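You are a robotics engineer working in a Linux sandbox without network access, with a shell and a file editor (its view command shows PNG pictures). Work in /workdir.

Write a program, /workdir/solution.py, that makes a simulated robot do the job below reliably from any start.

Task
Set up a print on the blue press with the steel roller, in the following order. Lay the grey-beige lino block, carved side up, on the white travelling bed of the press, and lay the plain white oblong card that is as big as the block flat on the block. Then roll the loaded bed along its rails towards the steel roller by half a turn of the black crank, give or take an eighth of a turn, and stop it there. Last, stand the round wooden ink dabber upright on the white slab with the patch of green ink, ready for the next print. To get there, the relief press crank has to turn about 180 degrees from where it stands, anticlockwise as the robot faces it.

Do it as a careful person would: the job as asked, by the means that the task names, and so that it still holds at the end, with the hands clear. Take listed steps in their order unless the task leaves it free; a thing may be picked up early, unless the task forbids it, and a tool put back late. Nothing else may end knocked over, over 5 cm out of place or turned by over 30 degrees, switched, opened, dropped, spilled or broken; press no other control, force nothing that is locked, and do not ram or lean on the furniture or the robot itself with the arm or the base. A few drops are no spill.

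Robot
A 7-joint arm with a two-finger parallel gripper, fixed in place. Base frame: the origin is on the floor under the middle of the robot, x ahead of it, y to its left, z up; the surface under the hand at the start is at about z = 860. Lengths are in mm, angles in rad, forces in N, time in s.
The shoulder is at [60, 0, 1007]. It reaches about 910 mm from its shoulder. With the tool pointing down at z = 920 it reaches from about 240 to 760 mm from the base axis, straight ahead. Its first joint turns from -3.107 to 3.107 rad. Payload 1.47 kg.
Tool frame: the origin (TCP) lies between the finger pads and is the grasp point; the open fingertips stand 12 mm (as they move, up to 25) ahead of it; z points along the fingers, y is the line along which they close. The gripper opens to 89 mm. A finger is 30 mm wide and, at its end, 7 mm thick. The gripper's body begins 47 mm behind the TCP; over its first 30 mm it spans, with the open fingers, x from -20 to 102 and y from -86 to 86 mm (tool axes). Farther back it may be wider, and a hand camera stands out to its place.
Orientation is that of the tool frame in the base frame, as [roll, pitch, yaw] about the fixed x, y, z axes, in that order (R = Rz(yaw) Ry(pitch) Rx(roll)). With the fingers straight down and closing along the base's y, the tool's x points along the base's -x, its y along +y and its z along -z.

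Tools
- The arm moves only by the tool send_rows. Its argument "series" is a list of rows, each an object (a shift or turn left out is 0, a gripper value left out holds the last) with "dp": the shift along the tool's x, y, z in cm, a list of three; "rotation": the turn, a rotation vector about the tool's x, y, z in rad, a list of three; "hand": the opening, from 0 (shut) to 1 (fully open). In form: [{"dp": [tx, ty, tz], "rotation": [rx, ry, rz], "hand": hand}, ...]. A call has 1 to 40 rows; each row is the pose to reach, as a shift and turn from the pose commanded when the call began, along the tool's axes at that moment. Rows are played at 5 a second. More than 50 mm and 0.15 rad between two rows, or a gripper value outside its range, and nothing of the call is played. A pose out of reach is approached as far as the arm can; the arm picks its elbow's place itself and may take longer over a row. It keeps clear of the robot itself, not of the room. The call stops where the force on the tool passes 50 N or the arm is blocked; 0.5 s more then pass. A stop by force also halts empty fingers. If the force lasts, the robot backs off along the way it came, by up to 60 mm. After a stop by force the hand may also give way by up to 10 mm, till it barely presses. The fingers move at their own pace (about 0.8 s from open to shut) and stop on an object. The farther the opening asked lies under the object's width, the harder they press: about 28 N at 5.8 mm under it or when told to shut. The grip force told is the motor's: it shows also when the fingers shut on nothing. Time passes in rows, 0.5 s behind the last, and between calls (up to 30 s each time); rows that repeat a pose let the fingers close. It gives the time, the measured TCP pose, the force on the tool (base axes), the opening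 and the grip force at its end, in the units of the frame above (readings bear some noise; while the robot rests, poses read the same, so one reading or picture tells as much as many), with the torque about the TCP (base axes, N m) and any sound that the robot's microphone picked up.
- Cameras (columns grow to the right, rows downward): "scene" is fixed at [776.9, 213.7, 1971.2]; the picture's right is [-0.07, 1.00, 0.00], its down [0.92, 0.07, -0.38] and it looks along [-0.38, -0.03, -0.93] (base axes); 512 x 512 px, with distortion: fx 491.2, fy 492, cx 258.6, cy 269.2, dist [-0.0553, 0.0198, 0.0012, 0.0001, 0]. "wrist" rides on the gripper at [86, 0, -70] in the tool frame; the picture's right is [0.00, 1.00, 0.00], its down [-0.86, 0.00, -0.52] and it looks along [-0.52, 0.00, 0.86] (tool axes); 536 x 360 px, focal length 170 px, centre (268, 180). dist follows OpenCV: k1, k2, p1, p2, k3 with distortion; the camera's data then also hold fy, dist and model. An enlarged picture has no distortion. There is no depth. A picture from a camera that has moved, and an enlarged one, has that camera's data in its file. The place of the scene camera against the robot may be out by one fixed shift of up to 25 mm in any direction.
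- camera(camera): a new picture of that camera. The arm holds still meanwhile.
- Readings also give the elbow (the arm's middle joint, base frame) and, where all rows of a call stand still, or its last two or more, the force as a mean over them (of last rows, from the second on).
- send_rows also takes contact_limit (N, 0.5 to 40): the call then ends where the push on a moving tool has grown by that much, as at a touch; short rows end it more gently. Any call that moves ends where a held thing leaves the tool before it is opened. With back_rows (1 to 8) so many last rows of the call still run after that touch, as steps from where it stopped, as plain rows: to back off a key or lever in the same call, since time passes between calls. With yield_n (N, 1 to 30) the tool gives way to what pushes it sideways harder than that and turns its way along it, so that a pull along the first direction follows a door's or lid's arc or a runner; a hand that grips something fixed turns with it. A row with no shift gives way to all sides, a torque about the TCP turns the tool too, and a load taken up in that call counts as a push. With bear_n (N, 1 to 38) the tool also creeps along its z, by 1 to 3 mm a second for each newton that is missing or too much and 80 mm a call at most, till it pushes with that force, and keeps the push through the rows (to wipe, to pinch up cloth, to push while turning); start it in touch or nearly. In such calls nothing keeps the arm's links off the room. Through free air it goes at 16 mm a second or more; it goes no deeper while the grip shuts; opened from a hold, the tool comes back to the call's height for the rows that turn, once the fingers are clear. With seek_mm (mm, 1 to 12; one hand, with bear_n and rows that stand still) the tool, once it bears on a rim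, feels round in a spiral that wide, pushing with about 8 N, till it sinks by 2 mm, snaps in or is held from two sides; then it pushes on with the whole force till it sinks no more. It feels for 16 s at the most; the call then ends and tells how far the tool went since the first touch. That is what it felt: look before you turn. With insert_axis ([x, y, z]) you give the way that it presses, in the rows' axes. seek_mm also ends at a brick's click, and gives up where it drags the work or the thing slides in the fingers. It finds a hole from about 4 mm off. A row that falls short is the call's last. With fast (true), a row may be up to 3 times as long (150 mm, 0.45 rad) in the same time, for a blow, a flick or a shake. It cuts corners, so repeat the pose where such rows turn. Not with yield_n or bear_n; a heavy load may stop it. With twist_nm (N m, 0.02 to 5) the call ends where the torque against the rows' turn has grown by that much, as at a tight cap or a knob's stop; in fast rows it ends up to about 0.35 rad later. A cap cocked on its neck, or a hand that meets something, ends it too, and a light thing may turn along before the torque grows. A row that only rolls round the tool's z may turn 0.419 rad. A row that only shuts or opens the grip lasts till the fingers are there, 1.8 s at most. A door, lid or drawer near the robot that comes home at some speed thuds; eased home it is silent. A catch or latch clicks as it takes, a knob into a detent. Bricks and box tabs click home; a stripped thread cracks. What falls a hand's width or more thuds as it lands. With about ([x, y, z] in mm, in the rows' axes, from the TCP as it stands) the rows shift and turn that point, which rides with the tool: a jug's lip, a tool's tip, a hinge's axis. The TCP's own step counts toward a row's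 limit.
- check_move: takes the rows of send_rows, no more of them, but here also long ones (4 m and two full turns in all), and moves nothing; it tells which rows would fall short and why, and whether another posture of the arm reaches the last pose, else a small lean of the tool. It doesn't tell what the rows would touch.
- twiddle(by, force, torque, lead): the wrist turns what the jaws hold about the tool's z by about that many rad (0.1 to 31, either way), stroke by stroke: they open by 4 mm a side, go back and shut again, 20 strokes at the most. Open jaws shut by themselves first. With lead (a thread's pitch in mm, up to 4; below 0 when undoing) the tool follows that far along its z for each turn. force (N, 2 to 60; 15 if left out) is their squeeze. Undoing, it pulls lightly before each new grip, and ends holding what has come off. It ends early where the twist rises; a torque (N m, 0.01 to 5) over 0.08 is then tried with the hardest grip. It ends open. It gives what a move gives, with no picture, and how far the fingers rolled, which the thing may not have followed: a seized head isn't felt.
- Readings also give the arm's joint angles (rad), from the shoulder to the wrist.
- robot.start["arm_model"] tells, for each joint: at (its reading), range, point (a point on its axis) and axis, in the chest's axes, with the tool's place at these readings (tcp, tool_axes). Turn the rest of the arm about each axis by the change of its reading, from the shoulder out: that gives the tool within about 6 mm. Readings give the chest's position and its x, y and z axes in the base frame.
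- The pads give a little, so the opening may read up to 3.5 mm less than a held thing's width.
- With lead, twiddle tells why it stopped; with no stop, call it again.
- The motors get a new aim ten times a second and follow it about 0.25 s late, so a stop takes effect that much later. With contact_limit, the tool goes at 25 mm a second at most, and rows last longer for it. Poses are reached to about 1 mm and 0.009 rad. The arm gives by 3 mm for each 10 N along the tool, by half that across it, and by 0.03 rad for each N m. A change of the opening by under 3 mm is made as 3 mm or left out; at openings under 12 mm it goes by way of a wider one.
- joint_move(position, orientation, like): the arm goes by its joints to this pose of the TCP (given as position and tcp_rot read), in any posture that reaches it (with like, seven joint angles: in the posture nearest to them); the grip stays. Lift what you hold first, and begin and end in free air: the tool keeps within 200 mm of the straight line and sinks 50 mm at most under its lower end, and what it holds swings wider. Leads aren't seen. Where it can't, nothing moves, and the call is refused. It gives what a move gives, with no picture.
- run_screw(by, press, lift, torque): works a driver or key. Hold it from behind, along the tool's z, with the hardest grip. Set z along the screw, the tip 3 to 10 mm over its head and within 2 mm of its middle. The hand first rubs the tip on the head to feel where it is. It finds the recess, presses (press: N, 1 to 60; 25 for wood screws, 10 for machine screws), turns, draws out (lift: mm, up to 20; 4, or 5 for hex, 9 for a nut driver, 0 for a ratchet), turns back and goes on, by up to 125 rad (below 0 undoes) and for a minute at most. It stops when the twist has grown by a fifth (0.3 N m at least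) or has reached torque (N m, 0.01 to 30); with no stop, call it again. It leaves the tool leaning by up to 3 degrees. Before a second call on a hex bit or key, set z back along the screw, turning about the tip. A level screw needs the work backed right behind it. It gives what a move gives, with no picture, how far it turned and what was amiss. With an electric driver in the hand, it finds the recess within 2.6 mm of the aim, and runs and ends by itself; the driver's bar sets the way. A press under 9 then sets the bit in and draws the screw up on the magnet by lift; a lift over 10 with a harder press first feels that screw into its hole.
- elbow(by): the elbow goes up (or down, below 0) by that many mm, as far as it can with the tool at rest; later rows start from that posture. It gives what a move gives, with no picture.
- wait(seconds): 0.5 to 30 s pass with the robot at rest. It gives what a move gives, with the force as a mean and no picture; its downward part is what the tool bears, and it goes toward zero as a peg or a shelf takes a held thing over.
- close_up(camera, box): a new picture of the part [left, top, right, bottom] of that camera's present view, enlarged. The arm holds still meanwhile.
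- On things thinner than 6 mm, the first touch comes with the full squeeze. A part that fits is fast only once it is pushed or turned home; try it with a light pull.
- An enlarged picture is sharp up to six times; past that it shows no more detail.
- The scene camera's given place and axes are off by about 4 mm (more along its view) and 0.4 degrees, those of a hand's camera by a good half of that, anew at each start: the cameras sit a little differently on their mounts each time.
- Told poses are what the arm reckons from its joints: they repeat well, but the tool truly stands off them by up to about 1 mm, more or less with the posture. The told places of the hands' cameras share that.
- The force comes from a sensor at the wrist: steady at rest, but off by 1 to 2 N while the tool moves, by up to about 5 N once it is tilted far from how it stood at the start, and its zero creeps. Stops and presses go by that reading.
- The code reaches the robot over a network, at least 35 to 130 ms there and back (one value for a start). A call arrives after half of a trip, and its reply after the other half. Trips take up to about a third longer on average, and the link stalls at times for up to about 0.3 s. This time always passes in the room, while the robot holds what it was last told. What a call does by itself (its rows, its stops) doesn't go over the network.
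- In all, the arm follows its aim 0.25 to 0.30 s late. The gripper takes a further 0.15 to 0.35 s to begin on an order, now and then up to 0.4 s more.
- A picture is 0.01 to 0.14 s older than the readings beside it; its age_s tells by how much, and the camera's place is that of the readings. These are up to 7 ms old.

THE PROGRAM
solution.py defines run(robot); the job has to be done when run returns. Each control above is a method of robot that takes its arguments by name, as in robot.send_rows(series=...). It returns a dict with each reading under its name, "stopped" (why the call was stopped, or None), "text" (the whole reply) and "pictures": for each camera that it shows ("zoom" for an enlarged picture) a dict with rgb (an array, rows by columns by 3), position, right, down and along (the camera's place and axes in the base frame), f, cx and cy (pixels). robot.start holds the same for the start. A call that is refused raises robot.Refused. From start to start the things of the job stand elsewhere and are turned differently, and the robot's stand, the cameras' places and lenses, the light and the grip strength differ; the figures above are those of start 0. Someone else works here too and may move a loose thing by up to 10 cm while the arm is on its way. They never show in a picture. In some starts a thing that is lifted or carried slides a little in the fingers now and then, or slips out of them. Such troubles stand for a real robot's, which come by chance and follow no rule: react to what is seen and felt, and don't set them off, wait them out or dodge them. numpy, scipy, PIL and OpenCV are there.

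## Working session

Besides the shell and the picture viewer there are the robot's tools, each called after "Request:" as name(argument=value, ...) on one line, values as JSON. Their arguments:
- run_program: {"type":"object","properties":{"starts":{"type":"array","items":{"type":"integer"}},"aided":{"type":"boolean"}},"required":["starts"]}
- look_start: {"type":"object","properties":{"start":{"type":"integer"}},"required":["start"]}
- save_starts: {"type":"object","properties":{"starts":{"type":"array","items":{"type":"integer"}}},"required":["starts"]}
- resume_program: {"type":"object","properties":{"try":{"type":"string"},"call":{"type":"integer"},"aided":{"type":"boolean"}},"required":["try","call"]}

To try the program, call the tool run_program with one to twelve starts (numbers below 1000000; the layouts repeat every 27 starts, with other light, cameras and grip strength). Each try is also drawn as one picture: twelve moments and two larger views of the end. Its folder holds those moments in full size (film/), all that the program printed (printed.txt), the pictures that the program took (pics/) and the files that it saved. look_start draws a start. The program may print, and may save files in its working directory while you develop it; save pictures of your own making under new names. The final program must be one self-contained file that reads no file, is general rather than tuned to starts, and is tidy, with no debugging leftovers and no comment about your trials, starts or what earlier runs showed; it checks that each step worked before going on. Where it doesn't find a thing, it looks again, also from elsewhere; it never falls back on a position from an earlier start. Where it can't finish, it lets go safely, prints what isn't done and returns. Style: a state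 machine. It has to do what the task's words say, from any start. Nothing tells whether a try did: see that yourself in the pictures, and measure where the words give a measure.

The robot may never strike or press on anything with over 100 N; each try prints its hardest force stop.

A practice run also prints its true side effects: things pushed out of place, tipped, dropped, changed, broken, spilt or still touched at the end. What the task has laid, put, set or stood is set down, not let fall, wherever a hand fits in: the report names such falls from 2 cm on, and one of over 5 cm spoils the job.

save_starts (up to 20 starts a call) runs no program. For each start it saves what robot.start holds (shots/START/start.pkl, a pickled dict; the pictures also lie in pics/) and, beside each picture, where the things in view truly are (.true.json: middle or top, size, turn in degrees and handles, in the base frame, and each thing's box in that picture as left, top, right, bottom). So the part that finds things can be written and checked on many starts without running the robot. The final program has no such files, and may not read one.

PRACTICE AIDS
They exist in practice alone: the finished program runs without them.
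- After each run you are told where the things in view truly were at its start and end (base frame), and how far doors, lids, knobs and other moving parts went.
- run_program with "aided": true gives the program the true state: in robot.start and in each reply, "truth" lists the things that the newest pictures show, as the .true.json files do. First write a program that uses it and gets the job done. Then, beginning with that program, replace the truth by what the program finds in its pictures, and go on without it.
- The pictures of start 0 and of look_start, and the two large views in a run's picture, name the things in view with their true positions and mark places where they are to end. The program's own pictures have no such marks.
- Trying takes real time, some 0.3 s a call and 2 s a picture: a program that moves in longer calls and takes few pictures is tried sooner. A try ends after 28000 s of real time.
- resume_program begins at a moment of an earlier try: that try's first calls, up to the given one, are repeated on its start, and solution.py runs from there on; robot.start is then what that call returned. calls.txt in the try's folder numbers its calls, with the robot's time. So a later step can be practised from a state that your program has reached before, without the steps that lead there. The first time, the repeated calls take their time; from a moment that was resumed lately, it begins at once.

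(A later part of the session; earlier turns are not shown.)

Request:
run_program(starts=[5067,5068,5069,5070,5071,5072,5073,5074,5075,5076,5077,5078])

```text
start 5067: the program ran to its end; ended at 488 s after 274 calls; force stops 0; side effects: none; picture: runs/085_start5067/film.png
truly, at the start (base frame, mm): lino block middle [303.0, -214.0, 863.0], turned -86.0 degrees; relief press bed top top [620.0, -47.0, 946.0], turned -90.0 degrees; printing card middle [330.0, -80.0, 860.0], turned -89.0 degrees; relief press crank middle [612.0, -210.0, 984.0], turned to 0.0 degrees (shut 0.0, open 667.0); ink dabber middle [438.0, 25.0, 907.0], turned -1.0 degrees; ink slab middle [360.0, -553.0, 864.0], turned -159.0 degrees
truly, at the end (base frame, mm): lino block middle [622.0, -133.0, 949.0], turned -92.0 degrees; relief press bed top top [620.0, -136.0, 946.0], turned -90.0 degrees; printing card middle [622.0, -133.0, 953.0], turned -93.0 degrees; relief press crank middle [612.0, -210.0, 976.0], turned to 181.8 degrees (shut 0.0, open 667.0); ink dabber middle [360.0, -554.0, 915.0], turned -8.0 degrees; ink slab middle [360.0, -553.0, 864.0], turned -159.0 degrees; cosmos blossom middle [320.0, -680.0, 862.0], turned 0.0 degrees; flower press screw middle [480.0, -740.0, 1033.0], turned to 0.0 degrees (shut 0.0, open 1440.0); cosmos blossom middle [320.0, -750.0, 862.0], turned 0.0 degrees; flower press platen middle [480.0, -740.0, 926.0], slid to 0.0 (shut 0.0, open 33.0)
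truly, parts that move: relief press crank turns from 0 (shut) to 667 (open) degrees: 0 at the start, 0 to 181.8 on the way, 181.8 at the end; relief press bed slides from 0 (shut) to 326 (open) mm: 0 at the start, 0 to 88.9 on the way, 88.9 at the end; tenth drying rack leaf turns from 0 (shut) to 40 (open) degrees: -0 at the start, -0 to -0 on the way, -0 at the end; ninth drying rack leaf turns from 0 (shut) to 40 (open) degrees: -0 at the start, -0 to -0 on the way, -0 at the end; eighth drying rack leaf turns from 0 (shut) to 40 (open) degrees: -0 at the start, -0 to -0 on the way, -0 at the end; flower press screw turns from 0 (shut) to 1440 (open) degrees: 0 at the start, 0 to 0 on the way, 0 at the end; lino drawer slides from 0 (shut) to 416 (open) mm: 0 at the start, 0 to 0 on the way, 0 at the end; seventh drying rack leaf turns from 0 (shut) to 40 (open) degrees: -0 at the start, -0 to -0 on the way, -0 at the end
lay_sheet: stopped in row 17: the held thing left the tool; the commanded pose is now the measured one
Done: the block and the card lie on the bed, the crank is turned and the dabber stands on the ink.

start 5068: the program ran to its end; ended at 344 s after 202 calls; force stops 0; side effects: none; picture: runs/085_start5068/film.png
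truly, at the start (base frame, mm): lino block middle [677.0, 60.0, 863.0], turned -21.0 degrees; relief press bed top top [719.0, 370.0, 946.0], turned -45.0 degrees; printing card middle [537.0, 141.0, 860.0], turned -44.0 degrees; relief press crank middle [828.0, 249.0, 984.0], turned to 0.0 degrees (shut 0.0, open 667.0); ink dabber middle [495.0, 342.0, 907.0], turned -99.0 degrees; ink slab middle [838.0, -49.0, 864.0], turned -46.0 degrees
truly, at the end (base frame, mm): lino block middle [780.0, 312.0, 949.0], turned -45.0 degrees; relief press bed top top [781.0, 307.0, 946.0], turned -45.0 degrees; printing card middle [778.0, 313.0, 953.0], turned -46.0 degrees; relief press crank middle [829.0, 249.0, 976.0], turned to 180.4 degrees (shut 0.0, open 667.0); ink dabber middle [837.0, -48.0, 915.0], turned -167.0 degrees; ink slab middle [838.0, -49.0, 864.0], turned -46.0 degrees
truly, parts that move: relief press crank turns from 0 (shut) to 667 (open) degrees: 0 at the start, 0 to 180.4 on the way, 180.4 at the end; relief press bed slides from 0 (shut) to 326 (open) mm: 0 at the start, 0 to 88.2 on the way, 88.2 at the end; lino drawer slides from 0 (shut) to 416 (open) mm: 0 at the start, 0 to 0 on the way, 0 at the end; tenth drying rack leaf turns from 0 (shut) to 40 (open) degrees: -0 at the start, -0 to -0 on the way, -0 at the end; ninth drying rack leaf turns from 0 (shut) to 40 (open) degrees: -0 at the start, -0 to -0 on the way, -0 at the end; eighth drying rack leaf turns from 0 (shut) to 40 (open) degrees: -0 at the start, -0 to -0 on the way, -0 at the end; card drawer slides from 0 (shut) to 416 (open) mm: 0 at the start, 0 to 0 on the way, 0 at the end; seventh drying rack leaf turns from 0 (shut) to 40 (open) degrees: -0 at the start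, -0 to -0 on the way, -0 at the end
Done: the block and the card lie on the bed, the crank is turned and the dabber stands on the ink.

start 5069: the program ran to its end; ended at 317 s after 188 calls; force stops 0; side effects: none; picture: runs/085_start5069/film.png
truly, at the start (base frame, mm): lino block middle [510.0, 8.0, 863.0], turned -144.0 degrees; relief press bed top top [578.0, 370.0, 946.0], turned -45.0 degrees; printing card middle [396.0, 141.0, 860.0], turned -44.0 degrees; relief press crank middle [687.0, 249.0, 984.0], turned to 0.0 degrees (shut 0.0, open 667.0); ink dabber middle [356.0, 394.0, 907.0], turned 123.0 degrees; ink slab middle [661.0, -118.0, 864.0], turned 163.0 degrees; relief press bed middle [578.0, 370.0, 940.0], slid to 0.0 (shut 0.0, open 326.0)
truly, at the end (base frame, mm): lino block middle [638.0, 311.0, 949.0], turned 134.0 degrees; relief press bed top top [640.0, 308.0, 946.0], turned -45.0 degrees; printing card middle [639.0, 308.0, 953.0], turned -46.0 degrees; relief press crank middle [687.0, 249.0, 976.0], turned to 179.0 degrees (shut 0.0, open 667.0); ink dabber middle [661.0, -119.0, 915.0], turned 41.0 degrees; ink slab middle [661.0, -118.0, 864.0], turned 163.0 degrees; cosmos blossom middle [813.0, -290.0, 862.0], turned 45.0 degrees; cosmos blossom middle [863.0, -340.0, 862.0], turned 45.0 degrees
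truly, parts that move: relief press crank turns from 0 (shut) to 667 (open) degrees: 0 at the start, 0 to 179.1 on the way, 179 at the end; relief press bed slides from 0 (shut) to 326 (open) mm: 0 at the start, 0 to 87.5 on the way, 87.5 at the end; tenth drying rack leaf turns from 0 (shut) to 40 (open) degrees: -0 at the start, -0 to -0 on the way, -0 at the end; ninth drying rack leaf turns from 0 (shut) to 40 (open) degrees: -0 at the start, -0 to -0 on the way, -0 at the end; eighth drying rack leaf turns from 0 (shut) to 40 (open) degrees: -0 at the start, -0 to -0 on the way, -0 at the end; lino drawer slides from 0 (shut) to 416 (open) mm: 0 at the start, 0 to 0 on the way, 0 at the end; seventh drying rack leaf turns from 0 (shut) to 40 (open) degrees: -0 at the start, -0 to -0 on the way, -0 at the end; card drawer slides from 0 (shut) to 416 (open) mm: 0 at the start, 0 to 0 on the way, 0 at the end
Done: the block and the card lie on the bed, the crank is turned and the dabber stands on the ink.

start 5070: the program ran to its end; ended at 342 s after 186 calls; force stops 0; side effects: none; picture: runs/085_start5070/film.png
truly, at the start (base frame, mm): lino block middle [535.0, 33.0, 863.0], turned -131.0 degrees; relief press bed top top [613.0, 334.0, 946.0], turned -45.0 degrees; printing card middle [431.0, 106.0, 860.0], turned -44.0 degrees; relief press crank middle [722.0, 213.0, 984.0], turned to 0.0 degrees (shut 0.0, open 667.0); ink dabber middle [419.0, 380.0, 907.0], turned -107.0 degrees; ink slab middle [783.0, -149.0, 864.0], turned -70.0 degrees
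truly, at the end (base frame, mm): lino block middle [672.0, 277.0, 949.0], turned 135.0 degrees; relief press bed top top [674.0, 273.0, 946.0], turned -45.0 degrees; printing card middle [675.0, 278.0, 953.0], turned -46.0 degrees; relief press crank middle [722.0, 213.0, 976.0], turned to 177.1 degrees (shut 0.0, open 667.0); ink dabber middle [786.0, -149.0, 915.0], turned 107.0 degrees; ink slab middle [783.0, -149.0, 864.0], turned -70.0 degrees; cosmos blossom middle [848.0, -325.0, 862.0], turned 45.0 degrees; flower press screw middle [1004.0, -255.0, 1033.0], turned to 0.0 degrees (shut 0.0, open 1440.0)
truly, parts that move: relief press crank turns from 0 (shut) to 667 (open) degrees: 0 at the start, 0 to 177.1 on the way, 177.1 at the end; relief press bed slides from 0 (shut) to 326 (open) mm: 0 at the start, 0 to 86.5 on the way, 86.5 at the end; tenth drying rack leaf turns from 0 (shut) to 40 (open) degrees: -0 at the start, -0 to -0 on the way, -0 at the end; ninth drying rack leaf turns from 0 (shut) to 40 (open) degrees: -0 at the start, -0 to -0 on the way, -0 at the end; eighth drying rack leaf turns from 0 (shut) to 40 (open) degrees: -0 at the start, -0 to -0 on the way, -0 at the end; flower press platen slides from 0 (shut) to 33 (open) mm: 0 at the start, 0 to 0 on the way, 0 at the end; lino drawer slides from 0 (shut) to 416 (open) mm: 0 at the start, 0 to 0 on the way, 0 at the end; card drawer slides from 0 (shut) to 416 (open) mm: 0 at the start, 0 to 0 on the way, 0 at the end
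Done: the block and the card lie on the bed, the crank is turned and the dabber stands on the ink.

start 5071: the program ran to its end; ended at 334 s after 188 calls; force stops 0; side effects: none; picture: runs/085_start5071/film.png
truly, at the start (base frame, mm): lino block middle [566.0, 42.0, 863.0], turned 45.0 degrees; relief press bed top top [648.0, 370.0, 946.0], turned -45.0 degrees; printing card middle [467.0, 141.0, 860.0], turned -44.0 degrees; relief press crank middle [758.0, 248.0, 984.0], turned to 0.0 degrees (shut 0.0, open 667.0); ink dabber middle [423.0, 290.0, 907.0], turned -71.0 degrees; ink slab middle [809.0, -214.0, 864.0], turned 110.0 degrees
truly, at the end (base frame, mm): lino block middle [707.0, 314.0, 949.0], turned -45.0 degrees; relief press bed top top [709.0, 309.0, 946.0], turned -45.0 degrees; printing card middle [707.0, 313.0, 953.0], turned -46.0 degrees; relief press crank middle [758.0, 249.0, 976.0], turned to 175.0 degrees (shut 0.0, open 667.0); ink dabber middle [807.0, -213.0, 915.0], turned -81.0 degrees; ink slab middle [809.0, -214.0, 864.0], turned 110.0 degrees; cosmos blossom middle [884.0, -290.0, 862.0], turned 45.0 degrees; cosmos blossom middle [933.0, -340.0, 862.0], turned 45.0 degrees
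truly, parts that move: relief press crank turns from 0 (shut) to 667 (open) degrees: 0 at the start, 0 to 175 on the way, 175 at the end; relief press bed slides from 0 (shut) to 326 (open) mm: 0 at the start, 0 to 85.5 on the way, 85.5 at the end; tenth drying rack leaf turns from 0 (shut) to 40 (open) degrees: -0 at the start, -0 to -0 on the way, -0 at the end; ninth drying rack leaf turns from 0 (shut) to 40 (open) degrees: -0 at the start, -0 to -0 on the way, -0 at the end; eighth drying rack leaf turns from 0 (shut) to 40 (open) degrees: -0 at the start, -0 to -0 on the way, -0 at the end; seventh drying rack leaf turns from 0 (shut) to 40 (open) degrees: -0 at the start, -0 to -0 on the way, -0 at the end; flower press platen slides from 0 (shut) to 33 (open) mm: 0 at the start, 0 to 0 on the way, 0 at the end; lino drawer slides from 0 (shut) to 416 (open) mm: 0 at the start, 0 to 0 on the way, 0 at the end
Done: the block and the card lie on the bed, the crank is turned and the dabber stands on the ink.

start 5072: the program ran to its end; ended at 351 s after 209 calls; force stops 0; side effects: none; picture: runs/085_start5072/film.png
truly, at the start (base frame, mm): lino block middle [480.0, 128.0, 863.0], turned -45.0 degrees; relief press bed top top [542.0, 476.0, 946.0], turned -45.0 degrees; printing card middle [361.0, 247.0, 860.0], turned -44.0 degrees; relief press crank middle [652.0, 355.0, 984.0], turned to 0.0 degrees (shut 0.0, open 667.0); ink dabber middle [249.0, 321.0, 907.0], turned 70.0 degrees; ink slab middle [639.0, -72.0, 864.0], turned 75.0 degrees; relief press bed middle [542.0, 476.0, 940.0], slid to 0.0 (shut 0.0, open 326.0)
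truly, at the end (base frame, mm): lino block middle [601.0, 418.0, 949.0], turned -46.0 degrees; relief press bed top top [604.0, 414.0, 946.0], turned -45.0 degrees; printing card middle [602.0, 418.0, 953.0], turned -47.0 degrees; relief press crank middle [652.0, 355.0, 976.0], turned to 178.7 degrees (shut 0.0, open 667.0); ink dabber middle [636.0, -72.0, 915.0], turned 69.0 degrees; ink slab middle [639.0, -72.0, 864.0], turned 75.0 degrees; cosmos blossom middle [778.0, -184.0, 862.0], turned 45.0 degrees; flower press screw middle [933.0, -113.0, 1033.0], turned to 0.0 degrees (shut 0.0, open 1440.0); cosmos blossom middle [827.0, -234.0, 862.0], turned 45.0 degrees; flower press platen middle [933.0, -113.0, 926.0], slid to 0.0 (shut 0.0, open 33.0)
truly, parts that move: relief press crank turns from 0 (shut) to 667 (open) degrees: 0 at the start, 0 to 178.7 on the way, 178.7 at the end; relief press bed slides from 0 (shut) to 326 (open) mm: 0 at the start, 0 to 87.3 on the way, 87.3 at the end; ninth drying rack leaf turns from 0 (shut) to 40 (open) degrees: -0 at the start, -0 to -0 on the way, -0 at the end; eighth drying rack leaf turns from 0 (shut) to 40 (open) degrees: -0 at the start, -0 to -0 on the way, -0 at the end; tenth drying rack leaf turns from 0 (shut) to 40 (open) degrees: -0 at the start, -0 to -0 on the way, -0 at the end; lino drawer slides from 0 (shut) to 416 (open) mm: 0 at the start, 0 to 0 on the way, 0 at the end; seventh drying rack leaf turns from 0 (shut) to 40 (open) degrees: -0 at the start, -0 to -0 on the way, -0 at the end; card drawer slides from 0 (shut) to 416 (open) mm: 0 at the start, 0 to 0 on the way, 0 at the end
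Done: the block and the card lie on the bed, the crank is turned and the dabber stands on the ink.

start 5073: the program ran to its end; ended at 346 s after 221 calls; force stops 0; side effects: none; picture: runs/085_start5073/film.png
truly, at the start (base frame, mm): lino block middle [527.0, 10.0, 863.0], turned -170.0 degrees; relief press bed top top [578.0, 299.0, 946.0], turned -45.0 degrees; printing card middle [396.0, 71.0, 860.0], turned -44.0 degrees; relief press crank middle [687.0, 178.0, 984.0], turned to 0.0 degrees (shut 0.0, open 667.0); ink dabber middle [339.0, 259.0, 907.0], turned 117.0 degrees; ink slab middle [745.0, -151.0, 864.0], turned 36.0 degrees; tenth drying rack leaf middle [293.0, 618.0, 1065.0], turned to -0.0 degrees (shut 0.0, open 40.0); poster painting middle [276.0, 601.0, 984.0], its own corners [[112.0, 606.0, 984.0], [313.0, 441.0, 983.0], [440.0, 596.0, 984.0], [239.0, 761.0, 983.0]], 100% lying open; ninth drying rack leaf middle [293.0, 618.0, 980.0], turned to -0.0 degrees (shut 0.0, open 40.0)
truly, at the end (base frame, mm): lino block middle [635.0, 251.0, 949.0], turned 132.0 degrees; relief press bed top top [639.0, 237.0, 946.0], turned -45.0 degrees; printing card middle [636.0, 249.0, 953.0], turned -49.0 degrees; relief press crank middle [687.0, 178.0, 976.0], turned to 178.2 degrees (shut 0.0, open 667.0); ink dabber middle [744.0, -150.0, 915.0], turned 74.0 degrees; ink slab middle [745.0, -151.0, 864.0], turned 36.0 degrees; cosmos blossom middle [813.0, -361.0, 862.0], turned 45.0 degrees; flower press screw middle [969.0, -290.0, 1033.0], turned to 0.0 degrees (shut 0.0, open 1440.0)
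truly, parts that move: relief press crank turns from 0 (shut) to 667 (open) degrees: 0 at the start, 0 to 178.2 on the way, 178.2 at the end; tenth drying rack leaf turns from 0 (shut) to 40 (open) degrees: -0 at the start, -0 to -0 on the way, -0 at the end; ninth drying rack leaf turns from 0 (shut) to 40 (open) degrees: -0 at the start, -0 to -0 on the way, -0 at the end; relief press bed slides from 0 (shut) to 326 (open) mm: 0 at the start, 0 to 87.1 on the way, 87.1 at the end; lino drawer slides from 0 (shut) to 416 (open) mm: 0 at the start, 0 to 0 on the way, 0 at the end; eighth drying rack leaf turns from 0 (shut) to 40 (open) degrees: -0 at the start, -0 to -0 on the way, -0 at the end; card drawer slides from 0 (shut) to 416 (open) mm: 0 at the start, 0 to 0 on the way, 0 at the end; flower press screw turns from 0 (shut) to 1440 (open) degrees: 0 at the start, 0 to 0 on the way, 0 at the end
lay_sheet: stopped in row 15: the held thing left the tool; the commanded pose is now the measured one
Done: the block and the card lie on the bed, the crank is turned and the dabber stands on the ink.

start 5074: the program ran to its end; ended at 387 s after 219 calls; force stops 0; side effects: none; picture: runs/085_start5074/film.png
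truly, at the start (base frame, mm): lino block middle [414.0, -292.0, 863.0], turned -105.0 degrees; relief press bed top top [620.0, -97.0, 946.0], turned -90.0 degrees; printing card middle [330.0, -130.0, 860.0], turned -89.0 degrees; relief press crank middle [612.0, -260.0, 984.0], turned to 0.0 degrees (shut 0.0, open 667.0); ink dabber middle [383.0, 6.0, 907.0], turned 138.0 degrees; ink slab middle [329.0, -498.0, 864.0], turned -63.0 degrees
truly, at the end (base frame, mm): lino block middle [621.0, -180.0, 949.0], turned -91.0 degrees; relief press bed top top [620.0, -184.0, 946.0], turned -90.0 degrees; printing card middle [618.0, -181.0, 953.0], turned -92.0 degrees; relief press crank middle [612.0, -260.0, 976.0], turned to 178.8 degrees (shut 0.0, open 667.0); ink dabber middle [329.0, -498.0, 915.0], turned 127.0 degrees; ink slab middle [329.0, -498.0, 864.0], turned -63.0 degrees; cosmos blossom middle [320.0, -730.0, 862.0], turned 0.0 degrees; flower press screw middle [480.0, -790.0, 1033.0], turned to 0.0 degrees (shut 0.0, open 1440.0); cosmos blossom middle [320.0, -800.0, 862.0], turned 0.0 degrees; flower press platen middle [480.0, -790.0, 926.0], slid to 0.0 (shut 0.0, open 33.0)
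truly, parts that move: relief press crank turns from 0 (shut) to 667 (open) degrees: 0 at the start, 0 to 178.8 on the way, 178.8 at the end; relief press bed slides from 0 (shut) to 326 (open) mm: 0 at the start, 0 to 87.4 on the way, 87.4 at the end; tenth drying rack leaf turns from 0 (shut) to 40 (open) degrees: -0 at the start, -0 to -0 on the way, -0 at the end; ninth drying rack leaf turns from 0 (shut) to 40 (open) degrees: -0 at the start, -0 to -0 on the way, -0 at the end; eighth drying rack leaf turns from 0 (shut) to 40 (open) degrees: -0 at the start, -0 to -0 on the way, -0 at the end; lino drawer slides from 0 (shut) to 416 (open) mm: 0 at the start, 0 to 0 on the way, 0 at the end; seventh drying rack leaf turns from 0 (shut) to 40 (open) degrees: -0 at the start, -0 to -0 on the way, -0 at the end; flower press platen slides from 0 (shut) to 33 (open) mm: 0 at the start, 0 to 0 on the way, 0 at the end
Done: the block and the card lie on the bed, the crank is turned and the dabber stands on the ink.

start 5075: the program ran to its end; ended at 402 s after 237 calls; force stops 0; side effects: none; picture: runs/085_start5075/film.png
truly, at the start (base frame, mm): lino block middle [464.0, -13.0, 863.0], turned -93.0 degrees; relief press bed top top [670.0, 253.0, 946.0], turned -90.0 degrees; printing card middle [380.0, 220.0, 860.0], turned -89.0 degrees; relief press crank middle [662.0, 90.0, 984.0], turned to 0.0 degrees (shut 0.0, open 667.0); ink dabber middle [494.0, 403.0, 907.0], turned -121.0 degrees; ink slab middle [374.0, -215.0, 864.0], turned -135.0 degrees; ink pot middle [795.0, -43.0, 1447.0], turned -87.0 degrees; ink pot middle [795.0, 27.0, 1447.0], turned -105.0 degrees
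truly, at the end (base frame, mm): lino block middle [670.0, 169.0, 949.0], turned -89.0 degrees; relief press bed top top [670.0, 164.0, 946.0], turned -90.0 degrees; printing card middle [671.0, 167.0, 953.0], turned -89.0 degrees; relief press crank middle [662.0, 90.0, 976.0], turned to 182.9 degrees (shut 0.0, open 667.0); ink dabber middle [373.0, -214.0, 915.0], turned -175.0 degrees; ink slab middle [374.0, -215.0, 864.0], turned -135.0 degrees; flower press screw middle [530.0, -440.0, 1033.0], turned to 0.0 degrees (shut 0.0, open 1440.0); cosmos blossom middle [370.0, -380.0, 862.0], turned 0.0 degrees; cosmos blossom middle [370.0, -450.0, 862.0], turned 0.0 degrees; flower press platen middle [530.0, -440.0, 926.0], slid to 0.0 (shut 0.0, open 33.0); acorn badge middle [365.0, -630.0, 862.0], turned 0.0 degrees
truly, parts that move: relief press crank turns from 0 (shut) to 667 (open) degrees: 0 at the start, 0 to 182.9 on the way, 182.9 at the end; relief press bed slides from 0 (shut) to 326 (open) mm: 0 at the start, 0 to 89.4 on the way, 89.4 at the end; tenth drying rack leaf turns from 0 (shut) to 40 (open) degrees: -0 at the start, -0 to -0 on the way, -0 at the end; ninth drying rack leaf turns from 0 (shut) to 40 (open) degrees: -0 at the start, -0 to -0 on the way, -0 at the end; flower press screw turns from 0 (shut) to 1440 (open) degrees: 0 at the start, 0 to 0 on the way, 0 at the end; flower press platen slides from 0 (shut) to 33 (open) mm: 0 at the start, 0 to 0 on the way, 0 at the end; lino drawer slides from 0 (shut) to 416 (open) mm: 0 at the start, 0 to 0 on the way, 0 at the end; card drawer slides from 0 (shut) to 416 (open) mm: 0 at the start, 0 to 0 on the way, 0 at the end
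Done: the block and the card lie on the bed, the crank is turned and the dabber stands on the ink.

start 5076: the program ran to its end; ended at 323 s after 191 calls; force stops 0; side effects: none; picture: runs/085_start5076/film.png
truly, at the start (base frame, mm): lino block middle [487.0, 217.0, 863.0], turned 33.0 degrees; relief press bed top top [507.0, 511.0, 946.0], turned -45.0 degrees; printing card middle [325.0, 283.0, 860.0], turned -44.0 degrees; relief press crank middle [616.0, 390.0, 984.0], turned to 0.0 degrees (shut 0.0, open 667.0); ink dabber middle [414.0, 393.0, 907.0], turned -84.0 degrees; ink slab middle [682.0, -55.0, 864.0], turned 156.0 degrees
truly, at the end (base frame, mm): lino block middle [566.0, 451.0, 949.0], turned -47.0 degrees; relief press bed top top [570.0, 448.0, 946.0], turned -45.0 degrees; printing card middle [565.0, 449.0, 953.0], turned -48.0 degrees; relief press crank middle [617.0, 390.0, 976.0], turned to 183.2 degrees (shut 0.0, open 667.0); ink dabber middle [682.0, -56.0, 915.0], turned -91.0 degrees; ink slab middle [682.0, -55.0, 864.0], turned 156.0 degrees; cosmos blossom middle [742.0, -148.0, 862.0], turned 45.0 degrees; flower press screw middle [898.0, -78.0, 1033.0], turned to 0.0 degrees (shut 0.0, open 1440.0); cosmos blossom middle [792.0, -198.0, 862.0], turned 45.0 degrees; flower press platen middle [898.0, -78.0, 926.0], slid to 0.0 (shut 0.0, open 33.0)
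truly, parts that move: relief press crank turns from 0 (shut) to 667 (open) degrees: 0 at the start, 0 to 183.2 on the way, 183.2 at the end; flower press screw turns from 0 (shut) to 1440 (open) degrees: 0 at the start, 0 to 0 on the way, 0 at the end; flower press platen slides from 0 (shut) to 33 (open) mm: 0 at the start, 0 to 0 on the way, 0 at the end; relief press bed slides from 0 (shut) to 326 (open) mm: 0 at the start, 0 to 89.5 on the way, 89.5 at the end; lino drawer slides from 0 (shut) to 416 (open) mm: 0 at the start, 0 to 0 on the way, 0 at the end; tenth drying rack leaf turns from 0 (shut) to 40 (open) degrees: -0 at the start, -0 to -0 on the way, -0 at the end; ninth drying rack leaf turns from 0 (shut) to 40 (open) degrees: -0 at the start, -0 to -0 on the way, -0 at the end; eighth drying rack leaf turns from 0 (shut) to 40 (open) degrees: -0 at the start, -0 to -0 on the way, -0 at the end
Done: the block and the card lie on the bed, the crank is turned and the dabber stands on the ink.

start 5077: the program ran to its end; ended at 320 s after 191 calls; force stops 0; side effects: none; picture: runs/085_start5077/film.png
truly, at the start (base frame, mm): lino block middle [624.0, 25.0, 863.0], turned 135.0 degrees; relief press bed top top [684.0, 334.0, 946.0], turned -45.0 degrees; printing card middle [502.0, 106.0, 860.0], turned -44.0 degrees; relief press crank middle [793.0, 213.0, 984.0], turned to 0.0 degrees (shut 0.0, open 667.0); ink dabber middle [414.0, 303.0, 907.0], turned 174.0 degrees; ink slab middle [795.0, -68.0, 864.0], turned 9.0 degrees
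truly, at the end (base frame, mm): lino block middle [742.0, 277.0, 949.0], turned 134.0 degrees; relief press bed top top [745.0, 273.0, 946.0], turned -45.0 degrees; printing card middle [745.0, 277.0, 953.0], turned -46.0 degrees; relief press crank middle [793.0, 213.0, 976.0], turned to 176.7 degrees (shut 0.0, open 667.0); ink dabber middle [793.0, -68.0, 915.0], turned 138.0 degrees; ink slab middle [795.0, -68.0, 864.0], turned 9.0 degrees
truly, parts that move: relief press crank turns from 0 (shut) to 667 (open) degrees: 0 at the start, 0 to 176.7 on the way, 176.7 at the end; relief press bed slides from 0 (shut) to 326 (open) mm: 0 at the start, 0 to 86.3 on the way, 86.3 at the end; lino drawer slides from 0 (shut) to 416 (open) mm: 0 at the start, 0 to 0 on the way, 0 at the end; tenth drying rack leaf turns from 0 (shut) to 40 (open) degrees: -0 at the start, -0 to -0 on the way, -0 at the end; ninth drying rack leaf turns from 0 (shut) to 40 (open) degrees: -0 at the start, -0 to -0 on the way, -0 at the end; eighth drying rack leaf turns from 0 (shut) to 40 (open) degrees: -0 at the start, -0 to -0 on the way, -0 at the end; seventh drying rack leaf turns from 0 (shut) to 40 (open) degrees: -0 at the start, -0 to -0 on the way, -0 at the end; card drawer slides from 0 (shut) to 416 (open) mm: 0 at the start, 0 to 0 on the way, 0 at the end
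Done: the block and the card lie on the bed, the crank is turned and the dabber stands on the ink.

start 5078: the program ran to its end; ended at 340 s after 200 calls; force stops 0; side effects: none; picture: runs/085_start5078/film.png
truly, at the start (base frame, mm): lino block middle [638.0, 38.0, 863.0], turned 39.0 degrees; relief press bed top top [684.0, 405.0, 946.0], turned -45.0 degrees; printing card middle [502.0, 177.0, 860.0], turned -44.0 degrees; relief press crank middle [793.0, 284.0, 984.0], turned to 0.0 degrees (shut 0.0, open 667.0); ink dabber middle [432.0, 285.0, 907.0], turned 158.0 degrees; ink slab middle [817.0, -178.0, 864.0], turned 12.0 degrees
truly, at the end (base frame, mm): lino block middle [743.0, 348.0, 949.0], turned -46.0 degrees; relief press bed top top [746.0, 343.0, 946.0], turned -45.0 degrees; printing card middle [744.0, 345.0, 953.0], turned -47.0 degrees; relief press crank middle [793.0, 284.0, 976.0], turned to 178.7 degrees (shut 0.0, open 667.0); ink dabber middle [816.0, -177.0, 915.0], turned 150.0 degrees; ink slab middle [817.0, -178.0, 864.0], turned 12.0 degrees; cosmos blossom middle [919.0, -255.0, 862.0], turned 45.0 degrees; flower press screw middle [1075.0, -184.0, 1033.0], turned to 0.0 degrees (shut 0.0, open 1440.0)
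truly, parts that move: relief press crank turns from 0 (shut) to 667 (open) degrees: 0 at the start, 0 to 178.7 on the way, 178.7 at the end; relief press bed slides from 0 (shut) to 326 (open) mm: 0 at the start, 0 to 87.3 on the way, 87.3 at the end; lino drawer slides from 0 (shut) to 416 (open) mm: 0 at the start, 0 to 0 on the way, 0 at the end; tenth drying rack leaf turns from 0 (shut) to 40 (open) degrees: -0 at the start, -0 to -0 on the way, -0 at the end; ninth drying rack leaf turns from 0 (shut) to 40 (open) degrees: -0 at the start, -0 to -0 on the way, -0 at the end; eighth drying rack leaf turns from 0 (shut) to 40 (open) degrees: -0 at the start, -0 to -0 on the way, -0 at the end; flower press platen slides from 0 (shut) to 33 (open) mm: 0 at the start, 0 to 0 on the way, 0 at the end; flower press screw turns from 0 (shut) to 1440 (open) degrees: 0 at the start, 0 to 0 on the way, 0 at the end
Done: the block and the card lie on the bed, the crank is turned and the dabber stands on the ink.
```

View /workdir/runs/085_start5067/film.png

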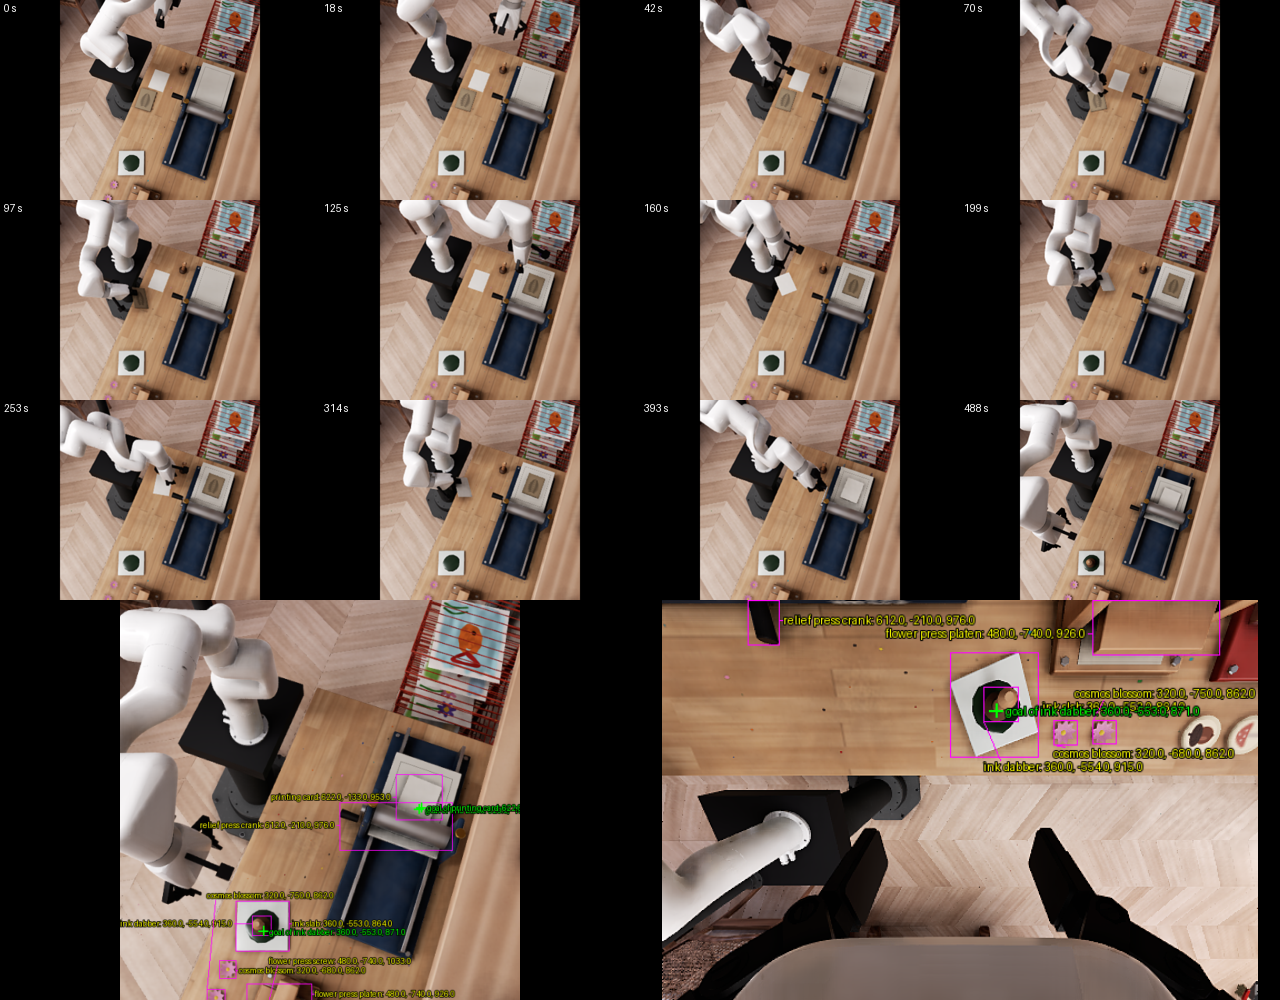

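View /workdir/runs/085_start5073/film.png

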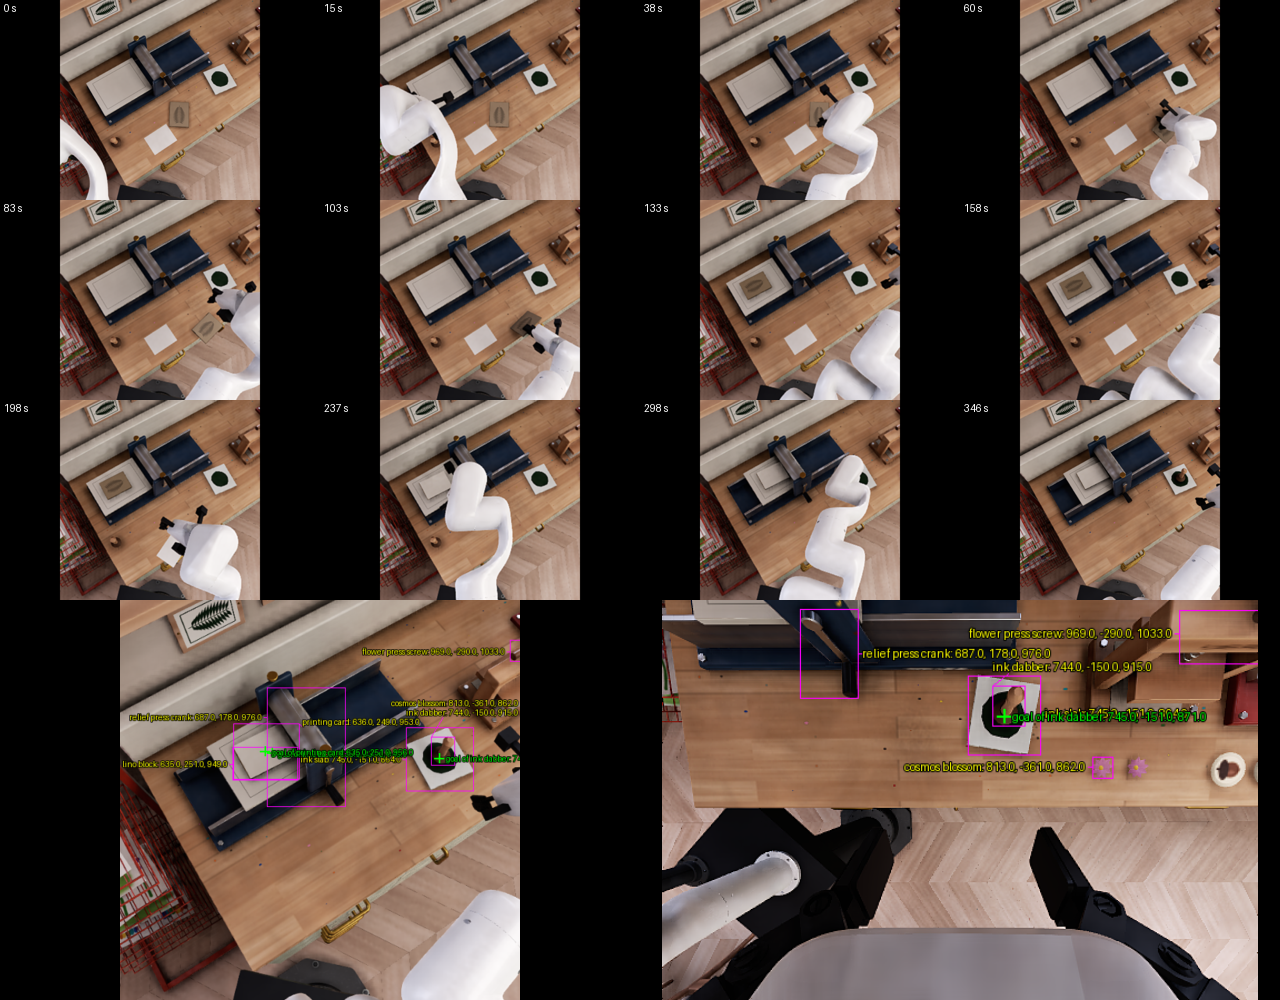

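```bash
cd /workdir && for s in 5067 5073; do ls runs/085_start$s/pics | grep png | tr '\n' ' '; echo; grep -nE "camera|close_up" runs/085_start$s/calls.txt | awk '{printf "%s:%s ", $1,$2}' | cut -c1-900; echo; done
```

```text
000_scene.png 000_wrist.png 001_scene.png 002_wrist.png 006_wrist.png 011_wrist.png 018_wrist.png 024_wrist.png 029_wrist.png 034_wrist.png 040_wrist.png 049_wrist.png 060_wrist.png 069_wrist.png 086_wrist.png 087_zoom.png 092_wrist.png 101_wrist.png 110_wrist.png 119_wrist.png 128_wrist.png 136_wrist.png 148_wrist.png 153_wrist.png 161_wrist.png 170_wrist.png 178_wrist.png 187_wrist.png 195_wrist.png 204_wrist.png 211_wrist.png 226_wrist.png 227_zoom.png 242_wrist.png 243_zoom.png 248_wrist.png 264_wrist.png 269_wrist.png 274_wrist.png 279_wrist.png 284_wrist.png 294_wrist.png 300_wrist.png 305_wrist.png 310_wrist.png 315_wrist.png 
1:1:0.1 2:2:0.3 6:6:5.0 10:10:10.2 15:15:20.6 20:20:28.2 24:24:32.9 28:28:36.9 33:33:44.5 40:40:62.0 48:48:78.8 55:55:90.6 67:67:124.7 68:68:124.9 73:73:130.8 80:80:142.4 88:88:157.0 95:95:168.7 103:103:182.1 110:110:193.6 120:120:214.4 125:125:220.3 132:132:232.3 140:140:246.2 147:147:257.3 155:155:273.7 162:162:285.1 170:170:298.4 177:177:310.0 190:190:341.8 191:191:341.9 204:204:373.0 205:205:373.2 210:210:378.4 225:225:411.6 229:229:416.1 234:234:423.1 239:239:430.8 243:243:441.3 253:253:460.6 258:258:466.2 263:263:471.6 268:268:477.1 273:273:482.9 

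000_scene.png 000_wrist.png 001_scene.png 002_wrist.png 006_wrist.png 011_wrist.png 017_wrist.png 023_wrist.png 028_wrist.png 033_wrist.png 039_wrist.png 048_wrist.png 058_wrist.png 066_wrist.png 073_wrist.png 081_wrist.png 096_wrist.png 100_wrist.png 105_wrist.png 109_wrist.png 114_wrist.png 118_wrist.png 123_wrist.png 127_wrist.png 132_wrist.png 136_wrist.png 137_zoom.png 143_wrist.png 151_wrist.png 160_wrist.png 167_wrist.png 180_wrist.png 181_zoom.png 187_wrist.png 204_wrist.png 208_wrist.png 214_wrist.png 219_wrist.png 224_wrist.png 235_wrist.png 240_wrist.png 245_wrist.png 251_wrist.png 256_wrist.png 
1:1:0.1 2:2:0.1 6:6:4.1 10:10:8.1 15:15:17.4 20:20:24.9 24:24:27.9 28:28:31.9 33:33:38.0 40:40:52.9 48:48:68.7 54:54:78.3 60:60:87.7 66:66:97.3 77:77:124.8 81:81:128.3 85:85:132.8 89:89:136.6 93:93:139.9 97:97:144.2 101:101:148.3 105:105:152.5 109:109:158.0 113:113:162.3 114:114:162.4 119:119:168.1 126:126:178.8 134:134:192.8 140:140:202.0 151:151:232.1 152:152:232.2 157:157:237.3 172:172:269.1 176:176:274.8 181:181:281.7 186:186:287.9 190:190:298.0 200:200:316.6 205:205:322.6 210:210:328.6 215:215:334.4 220:220:340.8 
```

```bash
cd /workdir && sed -n '66,78p' runs/085_start5073/calls.txt; echo; sed -n '49,68p' runs/085_start5067/calls.txt | tr '\n' ';'; echo; sed -n '110,120p' runs/085_start5067/calls.txt| tr '\n' ';'; ls runs/085_start5073 runs/085_start5073/film; cat runs/085_start5073/printed.txt
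```

```text
66 97.3 s camera
67 101.2 s send_rows
68 102.8 s send_rows
69 109.6 s send_rows
70 113.0 s send_rows
71 115.0 s send_rows
72 117.0 s send_rows
73 119.8 s send_rows
74 122.9 s joint_move
75 123.0 s check_move
76 124.8 s send_rows
77 124.8 s camera
78 127.0 s joint_move

49 81.6 s send_rows;50 83.8 s joint_move;51 85.9 s joint_move;52 86.1 s check_move;53 88.6 s send_rows;54 90.5 s send_rows;55 90.6 s camera;56 94.7 s send_rows;57 96.5 s send_rows;58 103.0 s send_rows;59 107.4 s send_rows;60 109.6 s send_rows;61 115.3 s send_rows;62 118.2 s send_rows;63 120.3 s joint_move;64 122.6 s joint_move;65 122.8 s check_move;66 124.6 s send_rows;67 124.7 s camera;68 124.9 s close_up;
110 193.6 s camera;111 197.7 s send_rows;112 199.3 s send_rows;113 203.1 s send_rows;114 204.9 s send_rows;115 207.0 s send_rows;116 209.3 s send_rows;117 212.4 s joint_move;118 212.5 s check_move;119 214.3 s send_rows;120 214.4 s camera;runs/085_start5073:
calls.txt
film
film.png
pics
printed.txt
solution.py

runs/085_start5073/film:
00_0s.png
01_15s.png
02_38s.png
03_60s.png
04_83s.png
05_103s.png
06_133s.png
07_158s.png
08_198s.png
09_237s.png
10_298s.png
11_346s.png
lay_sheet: stopped in row 15: the held thing left the tool; the commanded pose is now the measured one
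Done: the block and the card lie on the bed, the crank is turned and the dabber stands on the ink.
```

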